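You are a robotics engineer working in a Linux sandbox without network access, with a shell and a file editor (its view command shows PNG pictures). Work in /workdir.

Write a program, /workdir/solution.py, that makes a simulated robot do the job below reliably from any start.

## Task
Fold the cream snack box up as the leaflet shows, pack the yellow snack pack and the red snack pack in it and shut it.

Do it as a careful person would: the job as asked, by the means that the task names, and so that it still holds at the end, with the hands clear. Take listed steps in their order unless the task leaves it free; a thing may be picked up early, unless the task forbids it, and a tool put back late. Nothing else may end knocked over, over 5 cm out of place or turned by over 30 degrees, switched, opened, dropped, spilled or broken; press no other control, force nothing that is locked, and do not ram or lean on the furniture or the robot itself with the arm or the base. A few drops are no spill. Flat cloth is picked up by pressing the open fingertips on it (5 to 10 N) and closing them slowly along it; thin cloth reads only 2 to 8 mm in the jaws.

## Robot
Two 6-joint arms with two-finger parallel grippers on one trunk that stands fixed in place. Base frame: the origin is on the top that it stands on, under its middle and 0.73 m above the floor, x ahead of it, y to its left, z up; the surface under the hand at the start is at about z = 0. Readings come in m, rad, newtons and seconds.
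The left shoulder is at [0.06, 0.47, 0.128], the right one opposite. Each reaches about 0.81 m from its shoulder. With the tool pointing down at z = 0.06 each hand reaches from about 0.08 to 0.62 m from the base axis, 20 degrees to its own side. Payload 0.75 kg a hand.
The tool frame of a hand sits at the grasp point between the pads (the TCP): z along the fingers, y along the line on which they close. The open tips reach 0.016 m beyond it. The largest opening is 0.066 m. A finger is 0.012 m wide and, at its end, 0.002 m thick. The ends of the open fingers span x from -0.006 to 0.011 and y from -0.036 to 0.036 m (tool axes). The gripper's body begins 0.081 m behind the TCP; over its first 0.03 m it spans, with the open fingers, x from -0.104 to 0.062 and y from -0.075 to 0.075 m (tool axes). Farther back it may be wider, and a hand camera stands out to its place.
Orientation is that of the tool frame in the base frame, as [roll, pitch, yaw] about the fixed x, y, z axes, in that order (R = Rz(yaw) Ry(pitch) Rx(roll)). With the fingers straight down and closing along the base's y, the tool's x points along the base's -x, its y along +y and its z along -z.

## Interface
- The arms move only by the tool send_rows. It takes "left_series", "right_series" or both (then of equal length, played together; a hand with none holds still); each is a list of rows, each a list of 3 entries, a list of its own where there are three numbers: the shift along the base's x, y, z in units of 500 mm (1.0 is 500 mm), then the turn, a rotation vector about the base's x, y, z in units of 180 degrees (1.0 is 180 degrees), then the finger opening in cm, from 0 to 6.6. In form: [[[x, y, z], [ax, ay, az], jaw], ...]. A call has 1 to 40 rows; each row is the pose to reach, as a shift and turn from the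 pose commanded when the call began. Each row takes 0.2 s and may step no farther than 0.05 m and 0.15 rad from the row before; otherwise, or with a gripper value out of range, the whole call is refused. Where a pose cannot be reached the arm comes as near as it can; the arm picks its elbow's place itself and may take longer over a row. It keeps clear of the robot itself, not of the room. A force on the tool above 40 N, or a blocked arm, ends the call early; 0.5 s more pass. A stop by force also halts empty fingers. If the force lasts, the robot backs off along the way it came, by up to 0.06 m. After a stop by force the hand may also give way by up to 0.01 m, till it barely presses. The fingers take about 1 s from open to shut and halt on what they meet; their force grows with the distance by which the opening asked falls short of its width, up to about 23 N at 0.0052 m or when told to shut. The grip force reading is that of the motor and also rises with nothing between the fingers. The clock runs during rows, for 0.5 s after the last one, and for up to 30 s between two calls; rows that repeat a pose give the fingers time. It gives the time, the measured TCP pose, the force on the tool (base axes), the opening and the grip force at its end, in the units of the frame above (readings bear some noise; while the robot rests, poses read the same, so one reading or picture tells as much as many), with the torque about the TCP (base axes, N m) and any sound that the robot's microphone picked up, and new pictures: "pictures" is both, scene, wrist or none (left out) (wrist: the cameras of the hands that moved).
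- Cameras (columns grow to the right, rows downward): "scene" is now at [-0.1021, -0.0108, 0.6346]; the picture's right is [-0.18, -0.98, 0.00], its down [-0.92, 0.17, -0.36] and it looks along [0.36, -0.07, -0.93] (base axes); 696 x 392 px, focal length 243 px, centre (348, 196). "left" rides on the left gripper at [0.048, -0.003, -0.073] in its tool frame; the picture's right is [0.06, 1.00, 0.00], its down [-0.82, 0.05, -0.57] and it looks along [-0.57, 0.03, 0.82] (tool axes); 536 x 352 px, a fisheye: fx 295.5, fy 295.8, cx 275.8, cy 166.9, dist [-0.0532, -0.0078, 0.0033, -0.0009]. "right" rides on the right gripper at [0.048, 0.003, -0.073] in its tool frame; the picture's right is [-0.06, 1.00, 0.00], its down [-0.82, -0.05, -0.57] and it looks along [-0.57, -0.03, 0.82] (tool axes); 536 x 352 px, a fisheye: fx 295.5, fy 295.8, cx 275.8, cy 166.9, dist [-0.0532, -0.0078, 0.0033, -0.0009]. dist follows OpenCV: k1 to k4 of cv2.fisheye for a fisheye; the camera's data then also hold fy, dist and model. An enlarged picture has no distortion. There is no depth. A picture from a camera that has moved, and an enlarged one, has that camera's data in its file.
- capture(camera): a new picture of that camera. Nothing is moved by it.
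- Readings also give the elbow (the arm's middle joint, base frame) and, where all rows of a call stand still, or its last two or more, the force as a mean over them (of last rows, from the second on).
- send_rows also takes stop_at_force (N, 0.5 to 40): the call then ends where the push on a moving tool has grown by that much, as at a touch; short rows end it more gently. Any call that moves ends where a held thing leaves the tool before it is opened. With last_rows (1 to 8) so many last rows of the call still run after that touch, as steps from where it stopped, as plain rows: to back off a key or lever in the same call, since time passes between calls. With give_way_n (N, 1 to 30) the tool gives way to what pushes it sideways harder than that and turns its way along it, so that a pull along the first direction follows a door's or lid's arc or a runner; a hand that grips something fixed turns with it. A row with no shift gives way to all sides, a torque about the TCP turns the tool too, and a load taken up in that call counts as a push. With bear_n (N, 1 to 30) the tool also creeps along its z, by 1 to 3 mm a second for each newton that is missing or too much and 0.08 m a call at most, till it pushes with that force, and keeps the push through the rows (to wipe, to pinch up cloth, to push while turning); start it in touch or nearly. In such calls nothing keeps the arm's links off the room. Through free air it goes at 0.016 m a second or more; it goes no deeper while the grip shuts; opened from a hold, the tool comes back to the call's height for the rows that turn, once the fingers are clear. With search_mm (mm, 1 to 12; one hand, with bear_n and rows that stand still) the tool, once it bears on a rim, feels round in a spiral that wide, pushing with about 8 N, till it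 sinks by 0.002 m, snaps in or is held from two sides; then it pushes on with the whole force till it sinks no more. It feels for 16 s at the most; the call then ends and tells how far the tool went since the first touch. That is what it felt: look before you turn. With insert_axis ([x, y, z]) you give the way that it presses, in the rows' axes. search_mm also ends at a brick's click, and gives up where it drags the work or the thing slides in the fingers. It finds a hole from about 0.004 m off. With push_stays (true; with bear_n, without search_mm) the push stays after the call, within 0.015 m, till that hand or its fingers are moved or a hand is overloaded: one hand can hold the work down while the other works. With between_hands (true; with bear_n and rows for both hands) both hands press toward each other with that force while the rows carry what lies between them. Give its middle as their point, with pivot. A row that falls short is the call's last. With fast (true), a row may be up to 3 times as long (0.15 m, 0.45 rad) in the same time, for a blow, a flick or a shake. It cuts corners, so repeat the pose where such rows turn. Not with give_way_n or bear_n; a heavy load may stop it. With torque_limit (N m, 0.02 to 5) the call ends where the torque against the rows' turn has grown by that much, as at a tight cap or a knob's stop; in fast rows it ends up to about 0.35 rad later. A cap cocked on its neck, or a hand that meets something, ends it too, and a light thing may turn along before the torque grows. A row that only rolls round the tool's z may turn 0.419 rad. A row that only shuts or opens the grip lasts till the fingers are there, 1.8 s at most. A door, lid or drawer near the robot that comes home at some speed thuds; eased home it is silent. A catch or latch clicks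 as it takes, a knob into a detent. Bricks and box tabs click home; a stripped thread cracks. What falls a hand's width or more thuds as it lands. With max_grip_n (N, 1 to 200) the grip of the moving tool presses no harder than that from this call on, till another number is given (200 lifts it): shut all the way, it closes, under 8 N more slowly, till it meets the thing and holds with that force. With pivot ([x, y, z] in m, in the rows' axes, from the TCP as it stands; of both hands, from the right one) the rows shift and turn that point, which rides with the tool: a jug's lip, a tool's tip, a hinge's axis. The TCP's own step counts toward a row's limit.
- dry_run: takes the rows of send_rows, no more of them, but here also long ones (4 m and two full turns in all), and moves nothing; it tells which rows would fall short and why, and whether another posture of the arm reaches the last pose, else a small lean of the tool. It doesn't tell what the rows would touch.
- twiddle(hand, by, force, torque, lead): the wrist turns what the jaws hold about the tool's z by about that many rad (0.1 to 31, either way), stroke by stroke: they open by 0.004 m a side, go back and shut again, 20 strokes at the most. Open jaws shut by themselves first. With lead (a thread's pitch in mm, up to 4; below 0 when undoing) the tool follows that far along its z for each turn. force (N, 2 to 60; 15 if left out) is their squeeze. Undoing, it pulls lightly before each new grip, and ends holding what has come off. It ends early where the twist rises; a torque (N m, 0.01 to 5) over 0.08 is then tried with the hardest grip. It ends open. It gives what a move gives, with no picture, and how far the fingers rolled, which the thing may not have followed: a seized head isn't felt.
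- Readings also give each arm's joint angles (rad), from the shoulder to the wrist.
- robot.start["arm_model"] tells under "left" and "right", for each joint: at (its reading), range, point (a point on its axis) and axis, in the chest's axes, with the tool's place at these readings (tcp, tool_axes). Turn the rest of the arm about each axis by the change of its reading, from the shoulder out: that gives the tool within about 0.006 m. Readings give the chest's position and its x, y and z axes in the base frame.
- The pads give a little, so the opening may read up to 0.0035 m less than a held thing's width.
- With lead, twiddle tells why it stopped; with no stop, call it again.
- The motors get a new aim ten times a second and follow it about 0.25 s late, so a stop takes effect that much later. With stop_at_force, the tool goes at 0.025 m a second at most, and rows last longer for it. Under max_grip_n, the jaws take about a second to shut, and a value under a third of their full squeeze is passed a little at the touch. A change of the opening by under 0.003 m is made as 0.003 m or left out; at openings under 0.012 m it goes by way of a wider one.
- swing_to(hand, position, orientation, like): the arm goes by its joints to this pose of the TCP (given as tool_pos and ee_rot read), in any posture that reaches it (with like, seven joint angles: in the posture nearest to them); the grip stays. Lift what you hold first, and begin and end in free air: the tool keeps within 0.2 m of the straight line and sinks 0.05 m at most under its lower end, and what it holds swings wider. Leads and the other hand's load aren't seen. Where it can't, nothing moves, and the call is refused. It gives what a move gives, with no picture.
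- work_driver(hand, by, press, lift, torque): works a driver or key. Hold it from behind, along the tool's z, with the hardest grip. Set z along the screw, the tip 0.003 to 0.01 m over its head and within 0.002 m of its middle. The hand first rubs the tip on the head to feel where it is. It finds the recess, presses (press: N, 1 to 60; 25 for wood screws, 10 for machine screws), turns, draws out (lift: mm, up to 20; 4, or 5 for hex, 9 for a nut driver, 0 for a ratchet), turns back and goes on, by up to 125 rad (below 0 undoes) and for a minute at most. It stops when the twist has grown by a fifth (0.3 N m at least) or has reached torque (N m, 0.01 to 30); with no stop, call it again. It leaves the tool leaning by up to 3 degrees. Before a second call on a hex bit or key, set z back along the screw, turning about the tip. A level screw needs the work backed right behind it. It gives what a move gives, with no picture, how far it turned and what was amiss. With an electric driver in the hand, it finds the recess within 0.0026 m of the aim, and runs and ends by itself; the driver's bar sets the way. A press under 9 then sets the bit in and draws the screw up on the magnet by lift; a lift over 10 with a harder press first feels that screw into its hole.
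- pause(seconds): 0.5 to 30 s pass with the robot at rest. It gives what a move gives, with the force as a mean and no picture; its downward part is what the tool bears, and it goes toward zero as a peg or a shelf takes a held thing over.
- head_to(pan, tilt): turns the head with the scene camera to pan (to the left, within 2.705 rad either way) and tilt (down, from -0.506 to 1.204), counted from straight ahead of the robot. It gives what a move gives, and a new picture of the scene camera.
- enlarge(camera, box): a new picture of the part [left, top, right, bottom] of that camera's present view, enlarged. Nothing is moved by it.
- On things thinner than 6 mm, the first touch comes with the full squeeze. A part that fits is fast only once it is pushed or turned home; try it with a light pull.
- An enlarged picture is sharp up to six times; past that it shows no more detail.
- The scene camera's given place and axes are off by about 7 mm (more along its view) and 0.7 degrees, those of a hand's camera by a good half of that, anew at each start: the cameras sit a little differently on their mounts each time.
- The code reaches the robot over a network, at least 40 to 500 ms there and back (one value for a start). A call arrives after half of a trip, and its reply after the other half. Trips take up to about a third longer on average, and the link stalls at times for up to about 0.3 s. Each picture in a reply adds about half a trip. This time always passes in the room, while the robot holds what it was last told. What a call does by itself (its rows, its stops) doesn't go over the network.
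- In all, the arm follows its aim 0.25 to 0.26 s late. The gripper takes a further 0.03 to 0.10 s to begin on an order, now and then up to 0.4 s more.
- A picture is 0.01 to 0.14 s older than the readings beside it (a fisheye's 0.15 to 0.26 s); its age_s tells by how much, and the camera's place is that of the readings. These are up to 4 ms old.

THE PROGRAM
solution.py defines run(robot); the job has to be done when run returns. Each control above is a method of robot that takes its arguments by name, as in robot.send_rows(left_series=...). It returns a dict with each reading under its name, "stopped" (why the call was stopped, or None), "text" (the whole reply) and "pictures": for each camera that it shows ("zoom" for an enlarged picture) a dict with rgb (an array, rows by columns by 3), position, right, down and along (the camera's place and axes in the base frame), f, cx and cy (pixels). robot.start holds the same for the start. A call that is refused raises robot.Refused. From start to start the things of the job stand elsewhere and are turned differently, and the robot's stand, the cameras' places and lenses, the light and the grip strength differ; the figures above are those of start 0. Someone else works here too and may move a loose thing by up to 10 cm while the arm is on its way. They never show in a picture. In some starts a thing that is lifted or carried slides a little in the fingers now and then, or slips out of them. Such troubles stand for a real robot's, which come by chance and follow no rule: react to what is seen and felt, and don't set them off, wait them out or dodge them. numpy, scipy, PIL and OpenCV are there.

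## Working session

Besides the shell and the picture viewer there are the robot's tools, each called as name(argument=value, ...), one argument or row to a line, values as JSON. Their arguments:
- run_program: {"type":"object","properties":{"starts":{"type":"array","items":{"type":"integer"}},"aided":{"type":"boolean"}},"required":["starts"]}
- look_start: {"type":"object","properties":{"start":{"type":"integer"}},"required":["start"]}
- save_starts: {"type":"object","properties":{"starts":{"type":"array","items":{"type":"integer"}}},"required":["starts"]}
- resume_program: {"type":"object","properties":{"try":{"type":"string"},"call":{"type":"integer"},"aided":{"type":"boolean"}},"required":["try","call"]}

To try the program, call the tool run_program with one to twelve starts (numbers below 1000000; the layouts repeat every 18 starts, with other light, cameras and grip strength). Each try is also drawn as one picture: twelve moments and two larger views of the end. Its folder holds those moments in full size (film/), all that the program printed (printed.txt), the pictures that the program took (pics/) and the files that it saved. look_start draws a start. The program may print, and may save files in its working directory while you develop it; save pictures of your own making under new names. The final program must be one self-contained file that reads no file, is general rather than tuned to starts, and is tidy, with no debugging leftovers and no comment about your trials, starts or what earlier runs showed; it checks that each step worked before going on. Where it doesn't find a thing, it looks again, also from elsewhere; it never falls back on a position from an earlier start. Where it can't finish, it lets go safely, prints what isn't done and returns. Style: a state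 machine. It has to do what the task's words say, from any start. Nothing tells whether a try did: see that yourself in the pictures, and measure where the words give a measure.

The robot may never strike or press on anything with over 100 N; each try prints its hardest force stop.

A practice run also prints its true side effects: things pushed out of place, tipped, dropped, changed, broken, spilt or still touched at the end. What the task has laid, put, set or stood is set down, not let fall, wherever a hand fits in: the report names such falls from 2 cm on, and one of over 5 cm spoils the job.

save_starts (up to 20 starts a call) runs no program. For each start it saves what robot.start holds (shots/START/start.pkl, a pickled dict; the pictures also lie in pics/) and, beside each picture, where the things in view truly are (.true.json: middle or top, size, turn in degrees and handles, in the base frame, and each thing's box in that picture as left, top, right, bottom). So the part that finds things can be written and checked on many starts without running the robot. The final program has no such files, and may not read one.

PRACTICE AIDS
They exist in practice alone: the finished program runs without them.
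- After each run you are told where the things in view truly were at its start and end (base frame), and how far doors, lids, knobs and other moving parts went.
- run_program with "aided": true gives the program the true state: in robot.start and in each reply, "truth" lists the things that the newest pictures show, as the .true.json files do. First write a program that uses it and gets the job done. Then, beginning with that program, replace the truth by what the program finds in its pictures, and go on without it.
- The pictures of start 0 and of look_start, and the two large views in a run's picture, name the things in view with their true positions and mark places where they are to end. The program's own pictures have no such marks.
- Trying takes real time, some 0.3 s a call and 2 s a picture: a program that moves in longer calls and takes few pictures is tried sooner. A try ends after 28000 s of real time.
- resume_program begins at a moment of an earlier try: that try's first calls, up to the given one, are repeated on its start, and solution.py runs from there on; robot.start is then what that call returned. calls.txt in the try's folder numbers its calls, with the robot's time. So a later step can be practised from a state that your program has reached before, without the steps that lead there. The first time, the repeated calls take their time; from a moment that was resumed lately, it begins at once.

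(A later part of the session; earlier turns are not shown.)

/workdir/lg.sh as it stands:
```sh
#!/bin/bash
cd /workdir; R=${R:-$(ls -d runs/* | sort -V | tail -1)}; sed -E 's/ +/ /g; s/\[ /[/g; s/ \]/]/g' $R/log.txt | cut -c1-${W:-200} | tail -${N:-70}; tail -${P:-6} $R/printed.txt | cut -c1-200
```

```bash
cd /workdir; R=runs/077_start14 N=200 W=170 P=0 ./lg.sh
```

```text
12 survey @194,71,-7 e6,3,-0.2 l none b171,-245e9 r178,-293e6 y161,-201e6 edges [np.float64(0.33)]
107 look RW0(-4) @193,71,-7 e6,3,-0.2 0.94 
 cal l 10 off [0.4 0.2 -0.1 -0.7 0.2 7.1] shift [6.4 3.7 -0.2] cam [0. 1.3 7.1] miss 0.8 1.5
 cal r 10 off [-1.1 0.1 -0.6 4.3 0.6 -0.9] shift [6.6 -1. -0.9] cam [-3.4 -3.4 -6.6] miss 0.8 1.7
107 Drag for Lift RS to 120,200,-7 9.3 l[0 0] r[0 0]
124 look RW0(-4) @129,184,-7 e5,2,-0.2 0.97 
124 Lift RS 0.1 l[-1 0] r[-1 6]
144 look RS8 @124,185,-5 e6,2,-0.3 0.97 
144 Raise RS 0.1 l[-1 -3] r[-1 6]
176 look RS88 RF-19 RB-19 @121,186,-4 e6,2,0.5 0.98 
176 Carry for Lift LS to 145,190,25 2.7 l[0 0]
189 look @143,190,25 e6,2,0.3 0.97 
189 Lift LS 0.2 l[1 0] r[2 5]
TEXT 197 left hand out of reach, approached as far as the arm can: row 3 (row 3: the arm would meet the other arm; shor
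TEXT 197 right hand out of reach, approached as far as the arm can: row 3 (row 3: the arm would meet the other arm; sho
197 PRINT While raising the sides: a pose was out of reach
TEXT 202 left hand out of reach, approached as far as the arm can: row 1 (row 1: the arm would meet the other arm; shor
202 PRINT While raising the sides: a pose was out of reach
216 look @125,163,22 e7,3,0.5 0.98 
216 Carry for Raise LS to 155,165,22 3.2 l[0 0]
231 look @153,164,22 e6,2,0.3 0.99 
231 Raise LS 0.1 l[3 -3] r[2 5]
257 look @155,166,21 e6,2,-0.2 0.98 
257 Lift LS 0.6 l[1 -3] r[-1 6]
279 look LS8 @159,166,20 e6,3,0.1 0.99 
279 Raise LS 0.6 l[3 -3] r[2 5]
311 look LS89 LF-19 LB-19 @161,168,19 e6,2,0.5 0.97 
311 Ear RB 0.1 l[-1 0] r[1 3]
331 look RS85 RB84 @163,165,17 e6,3,0.1 0.98 
331 Ear LB 0.1 l[1 0] r[-1 3]
353 look LS83 LB90 @164,164,17 e6,2,-0.3 0.95 
353 Ear RF 0.1 r[0 3] l[2 -2]
373 look RS76 RF90 @164,164,17 e6,3,-0.2 0.95 
373 Ear LF 0.6 r[-1 5] l[0 0]
TEXT 380 right hand out of reach, approached as far as the arm can: row 3 (row 3: the arm would meet the robot's body; 
380 PRINT While folding the ears in: a pose was out of reach
394 look @163,165,17 e6,3,-0.2 0.94 
394 Ear LF 0.8 r[-1 7] l[-2 -2]
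TEXT 400 right hand out of reach, approached as far as the arm can: row 3 (row 3: the arm would meet the robot's body; 
400 PRINT While folding the ears in: a pose was out of reach
413 look LF-19(-24) @163,167,17 e6,3,-0.2 0.93 
413 Carry for Ear LF to 169,115,17 0.9 l[-2 0]
426 look @168,116,17 e6,3,0.3 0.95 
426 Ear LF 0.1 r[0 3] l[-2 -2]
448 look LS74 LF96 @168,116,17 e6,3,0.3 0.95 
448 Raise right side again 0.0 l[-3 0] r[3 1]
470 look RS89 @168,116,17 e6,3,0.3 0.94 
470 Raise left side again 0.1 l[1 -3] r[-1 3]
492 look LS89 @168,117,17 e6,3,0.3 0.97 
492 Lift I 0.0 r[0 1] l[0 0]
512 look I-1(4) @168,117,17 e6,3,0.5 0.94 
512 Raise I 0.1 r[0 3] l[-2 -2]
533 look @168,117,17 e7,4,-0.4 0.95 
533 Raise I 0.1 r[0 3] l[-2 -2]
554 look @168,118,17 e6,3,-0.3 0.94 
554 Lift I 0.0 r[0 1] l[0 0]
574 look @168,118,18 e6,4,0.2 0.92 
574 Raise I 0.1 r[0 3] l[-2 -2]
595 look T7(2) I-2(4) @168,118,18 e6,3,0.3 0.96 
595 Raise I 0.1 r[0 3] l[-2 -2]
616 look F49 T10(2) I1(11) @168,119,18 e6,3,0.3 0.91 
616 Roll I 0.4 r[3 0] l[-3 1]
TEXT 633 heard: click, click
645 look LF90 F90 T80 I100 @169,121,18 e7,3,-0.1 0.86 
645 Carry for Raise P to 205,50,9 12.1 l[0 0]
659 look @204,50,9 e7,4,0.2 0.81 
659 Raise P 1.4 l[-5 -2] r[4 4]
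683 look @204,50,8 e7,3,-0.0 0.89 
683 Carry for Raise P to 194,35,23 1.4 l[0 0]
697 look @194,35,23 e6,4,-0.1 0.84 
697 Raise P 0.2 l[5 -2] r[-1 6]
722 look L5(8) @194,35,23 e7,4,-0.1 0.91 
722 Carry for Raise P to 205,25,8 1.3 l[0 0]
735 look @205,22,8 e7,4,0.5 0.88 
735 Raise P 0.9 l[-3 -3] r[-2 5]
TEXT 741 left hand out of reach, approached as far as the arm can: row 2 (row 2: the arm would meet the robot's body; s
741 PRINT While raising the back wall: a pose was out of reach
754 look @205,-6,7 e7,4,0.3 0.90 
754 Carry for Raise P to 184,10,1 0.9 l[0 0]
768 look @185,8,1 e6,4,0.2 0.89 
768 Raise P 0.3 l[-3 -3] r[-3 5]
790 look B42 L22 LW-2? @185,8,1 e6,4,0.4 0.86 
790 Twist LW 0.0 l[8 -3] r[-1 3]
801 twisted l [-82.7 168.5 149.8] e [-1.2 0.7 0.6] F [-0.6 1.9 0.6] w7 LW112
814 look B41 LW64(66) @185,9,1 e6,4,0.1 0.85 
814 Twist RW 0.4 l[-6 -4] r[0 0]
823 twisted l [84.8 175.3 147.6] e [3.3 1.4 1.2] F [-2.7 1.5 -1.3] w6 RW115 B40
835 look L20 P1(5) RW66(62) @184,9,1 e7,4,0.3 0.82 
835 Carry for Crimp RW to 209,15,-88 1.6 r[0 0]
851 look P4? @212,14,-88 e7,4,0.3 0.89 
851 Crimp RW 0.0 r[0 -10] l[0 0]
860 crimp r [93.1 159.4 136.4] e [1.5 0.8 -1.5] F [0.8 -2.6 1.9] w66 RW66
862 crimp r [89.7 142.9 143.6] e [1.2 1.2 -0.9] F [2.1 -3.3 1.5] w66 RW66
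864 crimp r [78.4 142.3 144.] e [0.8 0.6 -0.6] F [-1.9 3.1 0.3] w66 RW66
866 crimp r [69.7 143. 143.6] e [2.9 2.6 -1.5] F [-1.5 -3.2 2.2] w66 RW72
868 crimp r [59.6 142.5 143.8] e [1.2 3.1 -1.7] F [-1.2 -3.9 1.2] w66 RW85
870 crimp r [51.4 142.5 144.4] e [1.9 3.1 -1.] F [-6.5 2.9 0.1] w66 RW96
!! 871 stopped in row 2 (right hand): the held thing left the tool; the commanded pose is now the measured one
873 crimp r [43.5 139.7 145.6] e [-2. -1.4 0.8] F [-2.4 0.8 3.] w50 RW122
!! 874 stopped in row 2 (right hand): the held thing left the tool; the commanded pose is now the measured one
876 crimp r [36.2 144.1 147.4] e [-3.3 -1.4 4.4] F [1.6 -0.8 2.8] w36 RW139
878 crimp r [35.2 152.2 144.9] e [-1.4 0. 4.7] F [0.5 -1.6 -0.2] w20 RW157
!! 879 stopped in row 2 (right hand): the held thing left the tool; the commanded pose is now the measured one
881 crimp r [34.2 157.2 142.8] e [-2.8 -1.4 5.1] F [1.7 -1.1 1.7] w17 RW160
895 look B43 L22 P1 RW95 @211,11,-87 e5,4,-0.4 0.90 
895 Crimp LW 0.0 l[0 -10] r[0 0]
904 crimp l [-93.5 150.1 141.5] e [-1.6 0.9 -0.6] F [-1.8 -3.7 1.6] w66 LW64
906 crimp l [-89.6 133.3 146.5] e [-0.7 1.3 -1.1] F [-2.2 -2.7 0.5] w66 LW64
908 crimp l [-78.9 133.5 146.7] e [-1. 1.4 -1.] F [3.3 2.7 -0.7] w66 LW65
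910 crimp l [-70.6 134.8 146.3] e [-3.4 4.2 -1.9] F [0.8 -2.7 1.5] w66 LW77
912 crimp l [-58.9 131.7 147.4] e [-0.5 2.3 -1.2] F [1.3 -2.4 0.5] w66 LW89
914 crimp l [-50. 132.4 147.7] e [-0.6 3. -0.9] F [6.3 2.4 -0.6] w66 LW99
916 crimp l [-43. 130.6 148.2] e [2.5 -0.5 0.2] F [-2. -4.2 0.1] w51 LW123
!! 917 stopped in row 2 (left hand): the held thing left the tool; the commanded pose is now the measured one
!! 918 stopped in row 1 (left hand): the held thing left the tool; the commanded pose is now the measured one
920 crimp l [-38.2 136. 148.] e [1.3 0.4 1.5] F [-1.6 -2.1 1.8] w36 LW139
!! 921 stopped in row 2 (left hand): the held thing left the tool; the commanded pose is now the measured one
923 crimp l [-35. 144. 147.7] e [1.6 1.5 3.4] F [-0.7 -2.2 1.3] w19 LW159
925 crimp l [-34. 149.2 147.2] e [2.9 0.1 5.1] F [-1.3 -2.5 2.] w17 LW160
939 look LW95 @206,22,-92 e7,4,0.3 0.88 
939 Carry for Twist P to 180,100,-137 12.0 l[0 0]
951 look RW93? @179,100,-138 e6,4,-0.4 0.83 
951 Twist P 0.3 r[-3 -4] l[-1 3]
961 twisted r [0.3 240.6 137.4] e [0.3 4.1 0.4] F [0.2 -1.7 -2.1] w6 P118 B21
974 look B29 P68 @179,100,-138 e6,4,-0.2 0.85 
978 Pack yellow 0.0 r[0 0]
983 seen [0.5 -0.8 0.] -0.0 r [214. 212.5 65.1] e [-0.1 -0.8 0.1] F [0.6 -1.6 0.8] w66 
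990 over r [35.4 10.6 85.4] e [-0.6 0.6 0.4] F [-4.4 -3.7 0.4] w54 
998 look @180,103,-129 e6,5,-0.3 0.88 
1002 Carry for Pack red to 194,35,-114 3.1 l[0 0]
1016 look L20 @192,35,-114 e6,4,0.1 0.92 
1020 Pack red 0.0 r[0 0]
1023 seen [1.5 -0.9 0.] -0.1 r [304.6 125.2 65.6] e [0.6 -0.4 0.6] F [1.7 -0.9 0.3] w66 
1029 over r [-37.1 9.5 85.3] e [-1.1 -0.5 0.3] F [-5. -1.2 1.6] w54 
1037 look @192,35,-114 e6,4,0.1 0.91 
1041 Shut L 0.7 r[-3 0] l[0 7] l[3 0]
1055 lowered r [1. 27.2 113.6] e [1. -0.8 -0.6] F [2.6 -1.3 -0.7] w0 B90 L40 P68
1059 look RB90(82) T94(80) I85(99) B90(93) L49 P68(72) @176,46,-115 e7,3,-0.0 0.80 
1063 astride l [-2.2 -73.8 117.4] e [1.3 0.2 2.3] F [-1.3 -1.9 -0.3] w43 B90 L62 P75
1065 look RB90(82) T94(80) I85(99) B90(84) L62(94) P75(71) @171,48,-115 e1,7,-0.1 0.83 
1068 tuck l [-4.1 -81. 98.3] e [-0.6 1.3 0.1] F [-3.3 -1.3 -0.6] w43 B90 L69 P78
1075 tuck l [-3.7 -74.8 89.6] e [-0.3 0.2 -0.6] F [-1.6 -0.5 -0.8] w43 B90 L71 P100
1083 tuck l [-2.9 -78.4 64.3] e [0.6 1.2 1.] F [0.7 1.3 -11.3] w42 B90 L81 P104
1085 tuck l [-4.2 -93.9 63.] e [-0.7 1.5 -3.2] F [2.5 0.1 -3.8] w64 B88 L86 P92
1087 tuck l [0.1 -93.9 62.8] e [3.6 2.9 12.1] F [10.3 1.7 -31.] w64 B88 L86 P92
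1098 look RB89(83) T94(80) I85(99) B87(95) L87(81) P91(81) @156,66,-100 e5,5,-0.3 0.80 
1098 Carry for PressShut L to 184,65,-100 2.4 l[0 0]
1116 look T94(80) I85(99) B87(96) P91(71) LW95(70) RW94(90) @175,52,-103 e14,4,0.3 0.80 x3
1119 look LB88? RB86? T80? I99? B96? L84? P70? LW70? RW90? @174,50,-103 e14,3,0.3 0.82 
1119 PRINT The box is folded, packed and shut.
END done LS90 RS90 LF90 RF90 LB89 RB89 F90 T94 I85 B87 L86 P91 LW95 RW94
took 2879s, 1119 calls, clock 2621 {'send_rows': 2053, 'swing_to': 56, 'head_to': 5, 'enlarge': 49, 'capture': 166, 'pause': 180}
```

View /workdir/runs/077_start14/film.png

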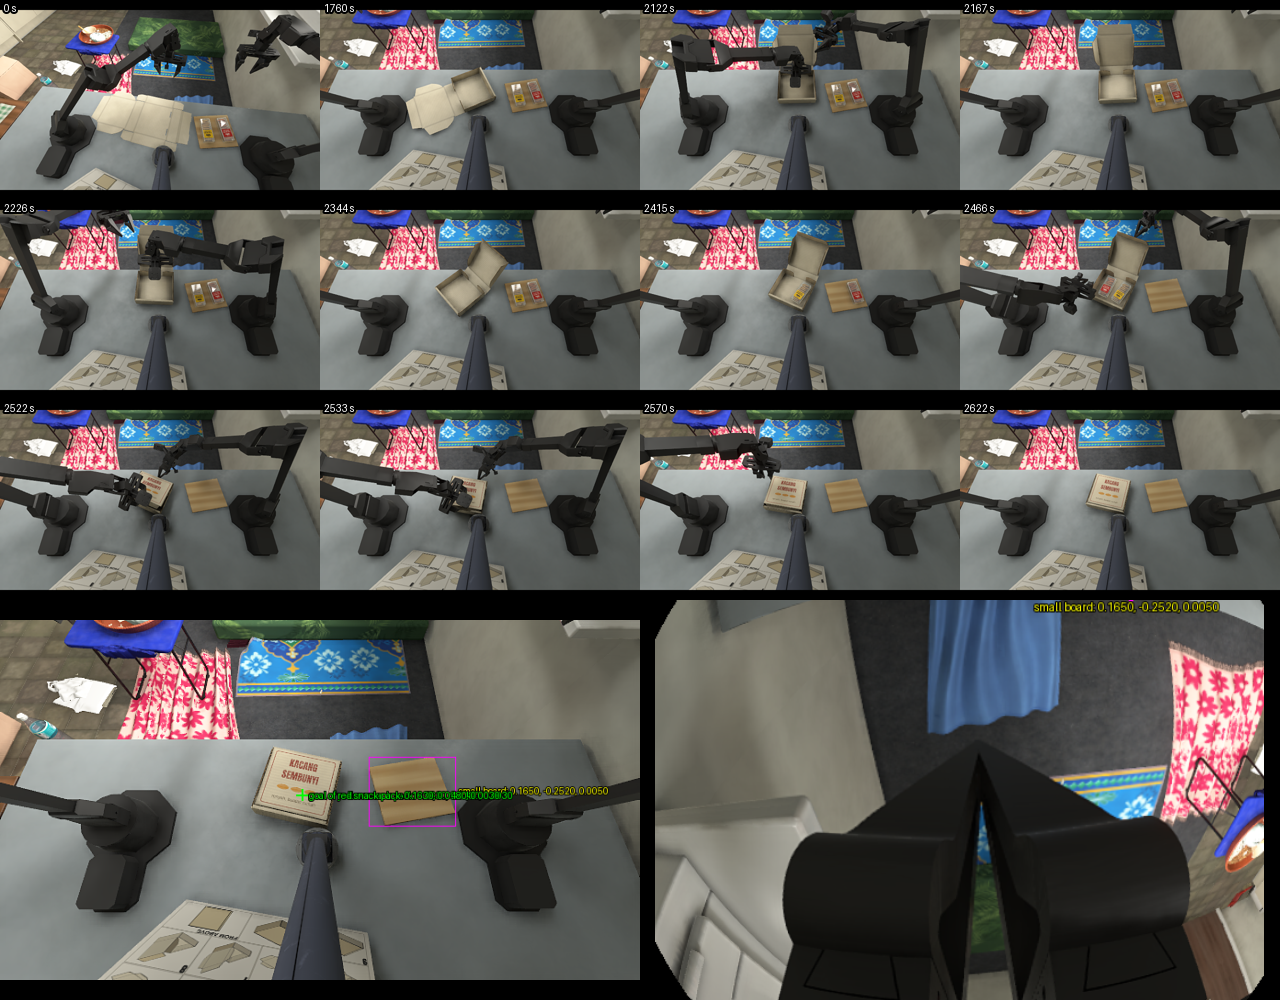

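```bash
cd /workdir && for s in 0 13; do echo == $s; R=runs/077_start$s N=200 W=150 P=0 ./lg.sh | grep -v PRINT | head -22; done; for s in 1 2; do echo == $s; R=runs/077_start$s N=200 W=150 P=0 ./lg.sh | grep -v PRINT; done
```

```text
== 0
12 survey @123,-227,-168 e-1,-1,0.3 l460,-204e2 b244,172e2 r275,137e2 y212,207e2 edges []
114 look @123,-227,-168 e-1,-1,0.3 0.98 
 cal l 10 off [0.2 0.1 -0. -0.9 -1.5 -1.7] shift [-4.3 -2. 0.2] cam [-0.8 2.4 -1.5] miss 0.6 0.9
 cal r 10 off [-1.6 -0.6 -0.1 4.7 0.9 2.5] shift [0.4 -5.7 -0.1] cam [-0.2 -3.8 -3.5] miss 1.4 2.0
114 Lift LS 0.1 l[1 5] r[0 0]
!! 122 stopped in row 4 (left hand): the arm was blocked (hand on something outside); the commanded pose is now the m
TEXT 122 left hand out of reach, approached as far as the arm can: row 4 (row 4: the arm would meet the other arm; shor
TEXT 122 right hand out of reach, approached as far as the arm can: row 4 (row 4: the arm would meet the other arm; sho
136 look @122,-227,-168 e-1,-1,-0.7 0.98 
136 Raise LS 0.2 r[3 0] l[1 5]
161 look @121,-227,-169 e-1,-1,-0.2 0.99 
161 Lift LS 0.1 l[1 5] r[0 0]
!! 169 stopped in row 4 (left hand): the arm was blocked (hand on something outside); the commanded pose is now the m
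TEXT 169 left hand out of reach, approached as far as the arm can: row 4 (row 4: the arm would meet the other arm; shor
TEXT 169 right hand out of reach, approached as far as the arm can: row 4 (row 4: the arm would meet the other arm; sho
183 look @121,-227,-169 e-1,-1,-0.2 0.99 
183 Raise LS 0.2 r[3 0] l[1 5]
208 look @120,-227,-169 e-1,0,-0.7 1.00 
208 Lift LS 0.1 l[1 5] r[0 0]
!! 216 stopped in row 4 (left hand): the arm was blocked (hand on something outside); the commanded pose is now the m
TEXT 216 left hand out of reach, approached as far as the arm can: row 4 (row 4: the arm would meet the other arm; shor
TEXT 216 right hand out of reach, approached as far as the arm can: row 4 (row 4: the arm would meet the other arm; sho
== 13
12 survey @97,-241,-168 e3,11,-0.1 l388,-249e13 b187,182 r215,221e11 y162,143e10 edges []
124 look @97,-241,-168 e3,11,-0.1 0.99 
 cal l 11 off [-0.2 0.2 -0.2 1.3 -0.2 -1.1] shift [0.3 8.8 1.] cam [-1.3 0.7 -5.4] miss 0.8 2.0
 cal r 10 off [-0.3 -0.1 0.7 1. -0.5 -0.7] shift [4.2 9.6 0.9] cam [4.3 -1. 2.7] miss 1.0 1.6
124 Lift LS 0.2 l[1 5] r[0 0]
!! 132 stopped in row 4 (left hand): the arm was blocked (hand on something outside); the commanded pose is now the m
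TEXT 132 left hand out of reach, approached as far as the arm can: row 4 (row 4: the arm would meet the other arm; shor
146 look @97,-242,-168 e4,11,-0.1 0.98 
146 Raise LS 0.3 l[1 5] r[0 0]
171 look @97,-242,-168 e3,11,-0.1 0.97 
171 Lift LS 0.2 l[1 5] r[0 0]
!! 179 stopped in row 4 (left hand): the arm was blocked (hand on something outside); the commanded pose is now the m
TEXT 179 left hand out of reach, approached as far as the arm can: row 4 (row 4: the arm would meet the other arm; shor
TEXT 179 right hand out of reach, approached as far as the arm can: row 4 (row 4: the arm would meet the other arm; sho
193 look @96,-242,-167 e4,12,0.1 0.97 
193 Raise LS 0.3 l[1 5] r[0 0]
218 look @96,-242,-167 e3,12,0.1 0.98 
218 Lift LS 0.2 l[1 5] r[0 0]
!! 226 stopped in row 4 (left hand): the arm was blocked (hand on something outside); the commanded pose is now the m
TEXT 226 left hand out of reach, approached as far as the arm can: row 4 (row 4: the arm would meet the other arm; shor
TEXT 226 right hand out of reach, approached as far as the arm can: row 4 (row 4: the arm would meet the other arm; sho
240 look @96,-242,-167 e3,11,0.2 0.98 
== 1
12 survey @111,-169,162 e8,3,0.5 l493,-104e12 b162,266e1 r147,311e3 y179,223e4 edges []
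114 look @111,-169,162 e7,3,0.5 0.99 
 cal l 10 off [1. -0.3 -0.6 -1.5 1.4 2.8] shift [2.1 1.8 -3.2] cam [0.9 -1.3 4.6] miss 0.6 0.8
 cal r 10 off [-0.8 -0.1 0. 4.3 -0.5 -3.1] shift [8.4 -1.6 1.3] cam [0.3 0.7 -4.5] miss 0.9 1.6
114 Lift LS 0.1 r[1 0] l[1 5]
!! 122 stopped in row 3 (left hand): the force on the tool passed its limit at 40 N (the readings are from after the 
135 look @107,-169,161 e7,2,0.7 0.98 
135 Raise LS 0.1 r[3 0] l[-1 3]
159 look LS90 LF-24 LB-24 @105,-169,160 e7,2,-0.0 0.98 
159 Carry for Lift RS to 194,-124,160 48.6 r[0 0]
174 look @194,-124,160 e7,3,0.6 0.99 
174 Lift RS 0.1 r[-1 -3] l[-1 3]
196 look RS9 @196,-126,161 e7,4,1.0 0.98 
196 Raise RS 0.1 r[-1 -3] l[1 5]
222 look RS91 RF-28 RB-28 @197,-126,162 e6,3,0.2 0.98 
222 Ear RB 0.1 r[-1 0] l[1 3]
244 look RS85 RB89 @200,-121,159 e7,3,0.8 0.96 
244 Ear LB 0.1 r[1 -1] l[1 3]
264 look LS81(84) LB89(87) @200,-121,159 e6,3,0.8 0.92 
264 Ear RF 0.1 l[-1 3] r[1 -3]
285 look RS81 RF94 @200,-122,159 e6,3,0.8 0.91 
285 Ear LF 0.1 l[0 3] r[-2 -2]
305 look LS77(80) LF91 @200,-122,159 e6,4,0.7 0.94 
305 Raise left side again 0.0 r[3 0] l[-3 1]
325 look LS90 @200,-122,159 e6,4,0.7 0.94 
325 Raise right side again 0.1 l[-1 3] r[2 -2]
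345 look RS92 @199,-122,159 e6,3,0.6 0.97 
345 Lift I 0.0 l[0 1] r[0 0]
365 look I-0(7) @199,-122,159 e7,3,0.7 0.94 
365 Raise I 0.1 l[0 3] r[2 -2]
386 look T6(2) I-2(3) @199,-121,159 e7,3,0.6 0.95 
386 Raise I 0.1 l[0 3] r[2 -2]
407 look F39(41) T26(12) I1(13) @199,-123,159 e7,3,0.4 0.93 
407 Roll I 0.4 l[-3 0] r[2 -2]
!! 419 stopped in row 1 (left hand): the held thing left the tool; the commanded pose is now the measured one
!! 425 stopped in row 1 (left hand): the held thing left the tool; the commanded pose is now the measured one
442 look RF91 F52(57) T55(14) I32(70) @198,-133,158 e6,3,0.9 0.92 
442 Roll I 0.3 l[-5 0] r[2 -2]
TEXT 459 heard: click, click
471 look F90 T80 I99 @198,-132,158 e6,3,0.9 0.89 
471 Carry for Raise P to 234,-114,173 12.2 r[0 0]
484 look @234,-113,173 e6,4,0.4 0.87 
484 Raise P 0.2 r[3 -3] l[2 5]
TEXT 490 right hand out of reach, approached as far as the arm can: row 1 (row 1: the arm would meet the robot's body; 
503 look RW-2? @228,-83,174 e6,3,0.8 0.91 
503 Raise P 0.2 r[3 -3] l[2 5]
TEXT 509 right hand out of reach, approached as far as the arm can: row 1 (row 1: the arm would meet the robot's body; 
522 look @223,-56,175 e6,3,0.8 0.91 
522 Raise P 0.2 r[3 -3] l[2 5]
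545 look @223,-54,175 e5,3,0.8 0.92 
545 Raise P 0.2 r[3 -3] l[2 5]
568 look @223,-54,175 e5,3,0.8 0.92 
568 Raise P 0.2 r[3 -3] l[2 5]
591 look @223,-54,175 e5,3,0.8 0.93 
591 Raise P 0.2 r[3 -3] l[2 5]
614 look @223,-54,175 e5,3,0.7 0.93 
614 Raise P 0.2 r[3 -3] l[2 5]
637 look RW0? @223,-54,175 e6,3,0.7 0.92 
637 Raise P 0.2 r[3 -3] l[2 5]
660 look RW-2? @223,-54,175 e6,3,0.7 0.91 
660 Raise P 0.2 r[3 -3] l[2 5]
683 look @222,-54,175 e6,3,0.8 0.93 
683 Raise P 0.2 r[3 -3] l[2 5]
706 look RW0? @223,-53,175 e6,3,0.7 0.92 
706 Raise P 0.2 r[3 -3] l[2 5]
729 look @223,-53,175 e5,2,0.6 0.92 
END back LS90 RS91 LF90 RF90 LB88 RB88 F90 T81 I98 B0 L-0 P0 LW0 RW0
took 2106s, 733 calls, clock 2062 {'send_rows': 1557, 'swing_to': 49, 'head_to': 5, 'enlarge': 35, 'capture': 112, 'pause': 136}
== 2
13 survey @94,-192,160 e9,0,-0.1 l457,-216e15 b250,141e8 r260,188e10 y244,95e10 edges []
110 look @94,-192,160 e9,0,-0.1 0.99 
 cal l 10 off [-0.3 -0.5 0.1 0.9 1.1 -3.] shift [12.6 -4. -3.1] cam [-2.5 -2.1 -3.4] miss 0.8 1.2
 cal r 10 off [-0.5 -0.2 -0. 1.6 -0.8 -2.5] shift [5.4 -2.4 0.] cam [-0.8 0.9 1.2] miss 1.0 1.8
110 Lift LS 0.1 r[1 0] l[1 5]
130 look LS9 @92,-192,160 e10,0,0.3 0.98 
130 Raise LS 0.1 r[3 0] l[1 3]
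156 look LS88 LF-18 LB-18 @90,-192,159 e10,0,0.3 0.97 
156 Carry for Lift RS to 180,-189,159 50.2 r[0 0]
174 look @179,-189,159 e10,0,-0.2 0.99 
174 Lift RS 0.1 r[-1 0] l[-2 5]
196 look RS9 @182,-190,161 e9,0,0.5 0.98 
196 Raise RS 0.1 r[-3 -3] l[-2 5]
231 look RS88 RF-15 RB-15 @184,-190,162 e10,0,0.1 0.98 
231 Ear LB 0.1 r[1 0] l[-1 3]
251 look LS87 LB81 @190,-184,167 e10,0,0.1 0.97 
251 Ear LB 0.1 r[1 0] l[-1 3]
271 look LS80(83) LB94(92) @190,-184,167 e10,0,0.2 0.93 
271 Ear RB 0.1 r[0 0] l[2 5]
293 look RS80 RB88 @189,-183,167 e10,0,0.3 0.95 
293 Ear RF 0.1 l[2 5] r[0 0]
315 look RF99 @189,-184,167 e9,0,0.2 0.91 
315 Ear LF 0.2 l[0 3] r[2 -2]
335 look LS74(78) LF91 @187,-186,167 e10,0,0.3 0.90 
335 Raise right side again 0.1 l[-1 3] r[2 -2]
355 look RS88 @187,-186,167 e10,0,0.3 0.91 
355 Raise left side again 0.1 r[1 -3] l[-1 5]
375 look LS89 @186,-185,167 e10,0,0.4 0.93 
375 Lift I 0.2 l[0 1] r[0 0]
395 look @186,-185,167 e10,0,0.2 0.89 
395 Raise I 0.6 l[-5 1] r[2 -2]
416 look F46 T16(9) I1(9) @186,-186,166 e10,0,-0.0 0.90 
416 Carry for Roll I to 194,-74,151 8.9 r[0 0]
430 look T16(8) I1(8) @196,-75,151 e10,-1,-0.1 0.93 
430 Roll I 0.4 l[-3 0] r[0 -3]
!! 438 stopped in row 7 (left hand): the held thing left the tool; the commanded pose is now the measured one
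463 look RF90 F90 T78 I101 @196,-73,151 e10,-1,0.2 0.85 
463 Carry for Raise P to 244,-99,166 0.9 l[0 0]
481 look @247,-98,166 e10,-1,0.3 0.87 
481 Raise P 1.1 r[3 -3] l[2 5]
TEXT 487 right hand out of reach, approached as far as the arm can: row 5 (row 5: the arm would meet the robot's body; 
500 look RW-4? @245,-67,165 e10,-1,-0.3 0.90 
500 Raise P 1.2 r[3 -3] l[2 5]
TEXT 507 right hand out of reach, approached as far as the arm can: row 3 (row 3: the arm would meet the robot's body; 
520 look RW-2? @244,-39,166 e10,-1,0.2 0.92 
520 Carry for Raise P to 194,-84,151 4.8 l[0 3]
534 look RW0 @195,-83,151 e10,-1,0.2 0.83 
534 Raise P 0.9 r[-7 -1] l[0 6]
TEXT 541 right hand out of reach, approached as far as the arm can: row 1 (row 1: the arm would meet the robot's body; 
555 look RS90 @195,-58,152 e10,-2,-0.1 0.85 
555 Carry for Raise P to 209,-114,173 2.4 l[0 0]
571 look @210,-112,173 e10,-1,-0.3 0.85 
571 Raise P 0.8 r[3 -1] l[-3 5]
595 look @210,-112,173 e11,-1,-0.1 0.87 
595 Raise P 0.7 r[3 -1] l[-3 5]
619 look @211,-110,174 e10,-1,0.2 0.87 
619 Raise P 0.7 r[3 -1] l[-3 5]
644 look @211,-109,174 e11,-1,-0.6 0.88 
644 Raise P 0.7 r[3 -1] l[-3 5]
667 look RW-4? @211,-109,174 e10,-1,-0.4 0.89 
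667 Raise P 0.7 r[3 -3] l[2 5]
TEXT 670 right hand out of reach, approached as far as the arm can: row 19 (row 19: the arm would meet the robot's body
683 look RB87? T80? I99? RW-2? @211,-109,174 e10,-1,-0.4 0.90 
683 Raise P 0.7 r[5 -2] l[2 5]
TEXT 686 right hand out of reach, approached as far as the arm can: row 20 (row 20: the arm would meet the robot's body
END back LS89 RS89 LF90 RF90 LB93 RB88 F90 T78 I101 B0 L-0 P0 LW0 RW0
took 1792s, 697 calls, clock 1604 {'send_rows': 1332, 'swing_to': 37, 'head_to': 5, 'enlarge': 19, 'capture': 83, 'pause': 131}
```

```bash
cd /workdir && R=runs/077_start3 N=200 W=130 P=0 ./lg.sh | grep -v PRINT | cut -c1-110
```

```text
12 survey @103,-194,148 e5,-10,-0.5 l458,-171e11 b124,204e15 r78,211e14 y171,200e14 edges []
115 look @103,-194,148 e5,-10,-0.4 1.00 
 cal l 10 off [-0.3 -0.5 -0.1 -1.4 -1.2 -4.] shift [7.3 -8.9 -2.1] cam [0.4 -0.7 0.2] miss 0.7 1.1
 cal r 10 off [-1.3 0.2 0.3 1.7 -0.5 -0.7] shift [2. -11.7 -0.3] cam [0.3 -3. -3.6] miss 1.4 2.4
115 Lift LS 0.3 r[1 0] l[0 6]
136 look LS9 @102,-194,148 e5,-10,-1.0 0.99 
136 Raise LS 0.5 r[3 0] l[-2 3]
167 look LS91 LF-27 LB-27 @101,-194,147 e6,-10,-0.2 0.99 
167 Carry for Lift RS to 145,-184,147 18.1 r[0 0]
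179 look @143,-185,148 e6,-11,-0.9 0.99 
179 Lift RS 0.1 r[-1 0] l[0 6]
!! 189 stopped in row 3 (left hand): the force on the tool passed its limit at 40 N (the readings are from aft
203 look @148,-186,150 e6,-10,-0.9 0.97 
203 Raise RS 0.1 r[-3 -3] l[0 6]
231 look RS88 RF-14 RB-14 @151,-186,150 e5,-11,-0.0 0.97 
231 Ear RB 0.1 r[-1 -1] l[0 6]
253 look RS79 RB88 @151,-186,150 e5,-11,-0.0 0.94 
253 Ear LB 0.1 r[2 2] l[-2 3]
!! 260 stopped in row 19 (right hand): the force on the tool passed its limit at 43 N (the readings are from a
273 look LB19 @142,-163,151 e6,-11,0.0 0.94 
273 Ear LB 0.1 r[2 2] l[-1 3]
!! 280 stopped in row 17 (right hand): the force on the tool passed its limit at 44 N (the readings are from a
293 look LB22 @133,-141,151 e6,-11,-0.9 0.94 
293 Ear LB 0.1 r[1 0] l[0 3]
!! 300 stopped in row 16 (right hand): the force on the tool passed its limit at 41 N (the readings are from a
313 look LB26 @126,-118,152 e6,-10,-0.1 0.92 
313 Ear LB 0.6 r[1 0] l[0 3]
!! 320 stopped in row 15 (right hand): the force on the tool passed its limit at 42 N (the readings are from a
333 look LB27 @128,-100,152 e7,-11,-0.7 0.95 
333 Carry for Ear LB to 120,-139,143 1.6 r[0 0]
347 look RS84(81) @119,-141,143 e6,-11,-0.8 0.94 
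347 Ear LB 0.1 r[0 0] l[-1 6]
!! 355 stopped in row 15 (right hand): the force on the tool passed its limit at 42 N (the readings are from a
369 look RS86(81) @114,-119,143 e7,-11,-0.5 0.94 
369 Ear LB 0.8 r[1 0] l[0 3]
!! 377 stopped in row 15 (right hand): the force on the tool passed its limit at 42 N (the readings are from a
391 look @119,-103,142 e7,-11,-0.2 0.94 
391 Carry for Ear LB to 130,-124,148 1.5 r[0 0]
404 look RS88(83) @130,-125,148 e6,-10,-0.3 0.94 
404 Ear LB 0.1 r[1 0] l[0 3]
!! 411 stopped in row 15 (right hand): the force on the tool passed its limit at 42 N (the readings are from a
424 look RS88(83) @124,-105,150 e6,-10,0.0 0.92 
424 Carry for Ear LB to 120,-139,140 1.1 r[0 0]
437 look RS88(83) @119,-139,141 e6,-10,-0.9 0.92 
437 Ear LB 0.1 r[0 0] l[-1 6]
!! 445 stopped in row 14 (right hand): the force on the tool passed its limit at 44 N (the readings are from a
459 look RS88(83) @115,-118,141 e7,-11,-0.5 0.93 
459 Ear LB 0.6 r[1 0] l[0 3]
!! 467 stopped in row 14 (right hand): the force on the tool passed its limit at 44 N (the readings are from a
481 look @118,-104,141 e7,-11,-0.5 0.93 
481 Carry for Ear LB to 130,-124,147 1.4 r[0 0]
495 look @129,-123,147 e6,-11,-0.5 0.97 
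495 Ear LB 0.1 r[1 0] l[0 3]
!! 502 stopped in row 14 (right hand): the force on the tool passed its limit at 42 N (the readings are from a
515 look @124,-103,148 e6,-11,-0.3 0.96 
515 Ear LB 0.7 r[1 0] l[0 3]
!! 522 stopped in row 14 (right hand): the force on the tool passed its limit at 46 N (the readings are from a
536 look LB30 @128,-92,148 e7,-10,-0.3 0.97 
536 Carry for Ear LB to 110,-134,139 2.2 r[0 0]
549 look @111,-134,139 e6,-11,-0.4 0.96 
549 Ear LB 0.1 r[1 0] l[-1 3]
!! 557 stopped in row 14 (right hand): the force on the tool passed its limit at 44 N (the readings are from a
571 look @109,-117,140 e6,-10,-0.6 0.96 
571 Carry for Ear LB to 130,-114,146 0.9 r[0 0]
586 look LB32 @129,-116,146 e7,-10,-0.0 0.96 
586 Ear LB 0.1 r[1 0] l[0 3]
!! 593 stopped in row 14 (right hand): the force on the tool passed its limit at 41 N (the readings are from a
607 look @125,-98,148 e7,-10,-0.8 0.97 
607 Carry for Ear LB to 110,-134,138 1.1 r[0 0]
622 look @110,-133,139 e6,-11,-0.8 0.97 
622 Ear LB 0.1 r[0 0] l[-1 3]
644 look LS81 LB93 @110,-133,139 e6,-11,-0.9 0.95 
644 Ear RF 0.1 l[0 3] r[-1 -3]
666 look RS76 RF90(94) @110,-134,138 e6,-11,-1.0 0.94 
666 Ear LF 0.5 l[-1 5] r[-2 -2]
688 look LS78 LF92 RF90(95) @110,-134,138 e6,-11,-1.0 0.91 
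688 Raise left side again 0.5 r[3 0] l[-1 5]
708 look LS92 RF90(95) @110,-134,138 e6,-11,-1.0 0.95 
708 Raise right side again 0.6 r[-1 -3] l[-1 5]
TEXT 720 right hand out of reach, approached as far as the arm can: row 8 (row 8: the arm would meet the robot
735 look RS76(89) @112,-110,140 e6,-10,-0.8 0.95 
735 Lift I 0.7 l[0 1] r[0 0]
757 look RS89 @112,-111,139 e6,-11,-0.1 0.95 
757 Raise I 0.9 l[0 1] r[-1 -3]
779 look @113,-111,139 e6,-11,-0.3 0.95 
779 Lift I 0.8 l[0 1] r[0 0]
801 look F5 T9 I8 @113,-112,139 e6,-10,-0.3 0.94 
801 Raise I 0.8 l[0 3] r[-1 -3]
822 look F49 @113,-112,139 e6,-11,-0.4 0.92 
822 Carry for Roll I to 180,-64,154 1.0 r[0 0]
836 look @179,-62,155 e6,-12,-0.8 0.94 
836 Roll I 0.4 l[-3 0] r[0 -3]
TEXT 853 heard: click, click
865 look LF90 F90 T80 I99 @178,-63,154 e5,-11,-0.2 0.83 
865 Carry for Raise P to 205,-74,-175 1.5 l[0 0]
880 look @206,-75,-175 e7,-12,-0.7 0.74 
880 Raise P 0.1 r[3 -1] l[3 5]
904 look L10(6) @204,-75,-175 e5,-11,-0.2 0.86 
904 Raise P 0.4 r[3 -1] l[3 5]
926 look L12(9) @204,-75,-175 e5,-12,-0.2 0.86 
926 Raise P 0.2 r[3 -1] l[3 5]
948 look @204,-75,-175 e5,-11,-0.2 0.87 
948 Raise P 0.2 r[3 -1] l[3 5]
970 look @204,-76,-175 e5,-11,-0.2 0.88 
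970 Raise P 0.2 r[3 -1] l[3 5]
992 look L14(12) @204,-76,-175 e5,-11,-0.2 0.88 
992 Raise P 0.1 r[3 -1] l[3 5]
1014 look @204,-76,-175 e5,-11,-0.2 0.88 
1014 Raise P 0.1 r[3 -1] l[3 5]
1036 look LW0(4) RW0(4) @204,-77,-175 e5,-12,-0.2 0.88 
1036 Raise P 0.1 r[3 -1] l[3 5]
1058 look @203,-76,-175 e5,-12,-0.2 0.87 
1058 Raise P 0.1 r[3 -1] l[3 5]
1080 look @203,-76,-175 e5,-12,-0.2 0.88 
1080 Raise P 0.1 r[3 -1] l[3 5]
1102 look @203,-76,-175 e5,-11,-0.2 0.87 
1102 Raise P 0.1 r[3 -1] l[3 5]
1124 look @203,-76,-175 e5,-11,-0.2 0.87 
END back LS91 RS90 LF90 RF90 LB92 RB87 F90 T80 I99 B-0 L16 P1 LW0 RW0
took 3292s, 1128 calls, clock 2863 {'send_rows': 2475, 'swing_to': 81, 'head_to': 5, 'enlarge': 45, 'capture':
```

```bash
cd /workdir && ls runs/077_start0 | head -8 | tr '\n' ' '; sed -n '118,124p' runs/077_start0/calls.txt | cut -c1-420; grep -h "out of reach" runs/077_start*/calls.txt | cut -c1-400 | head -3
```

```text
calls.txt film film.png log.txt look0114.pkl look0136.pkl look0161.pkl look0183.pkl 118 272.3 s send_rows
119 272.4 s capture
120 275.2 s send_rows
121 276.8 s send_rows
122 278.6 s send_rows
123 279.9 s send_rows
124 280.9 s send_rows
```

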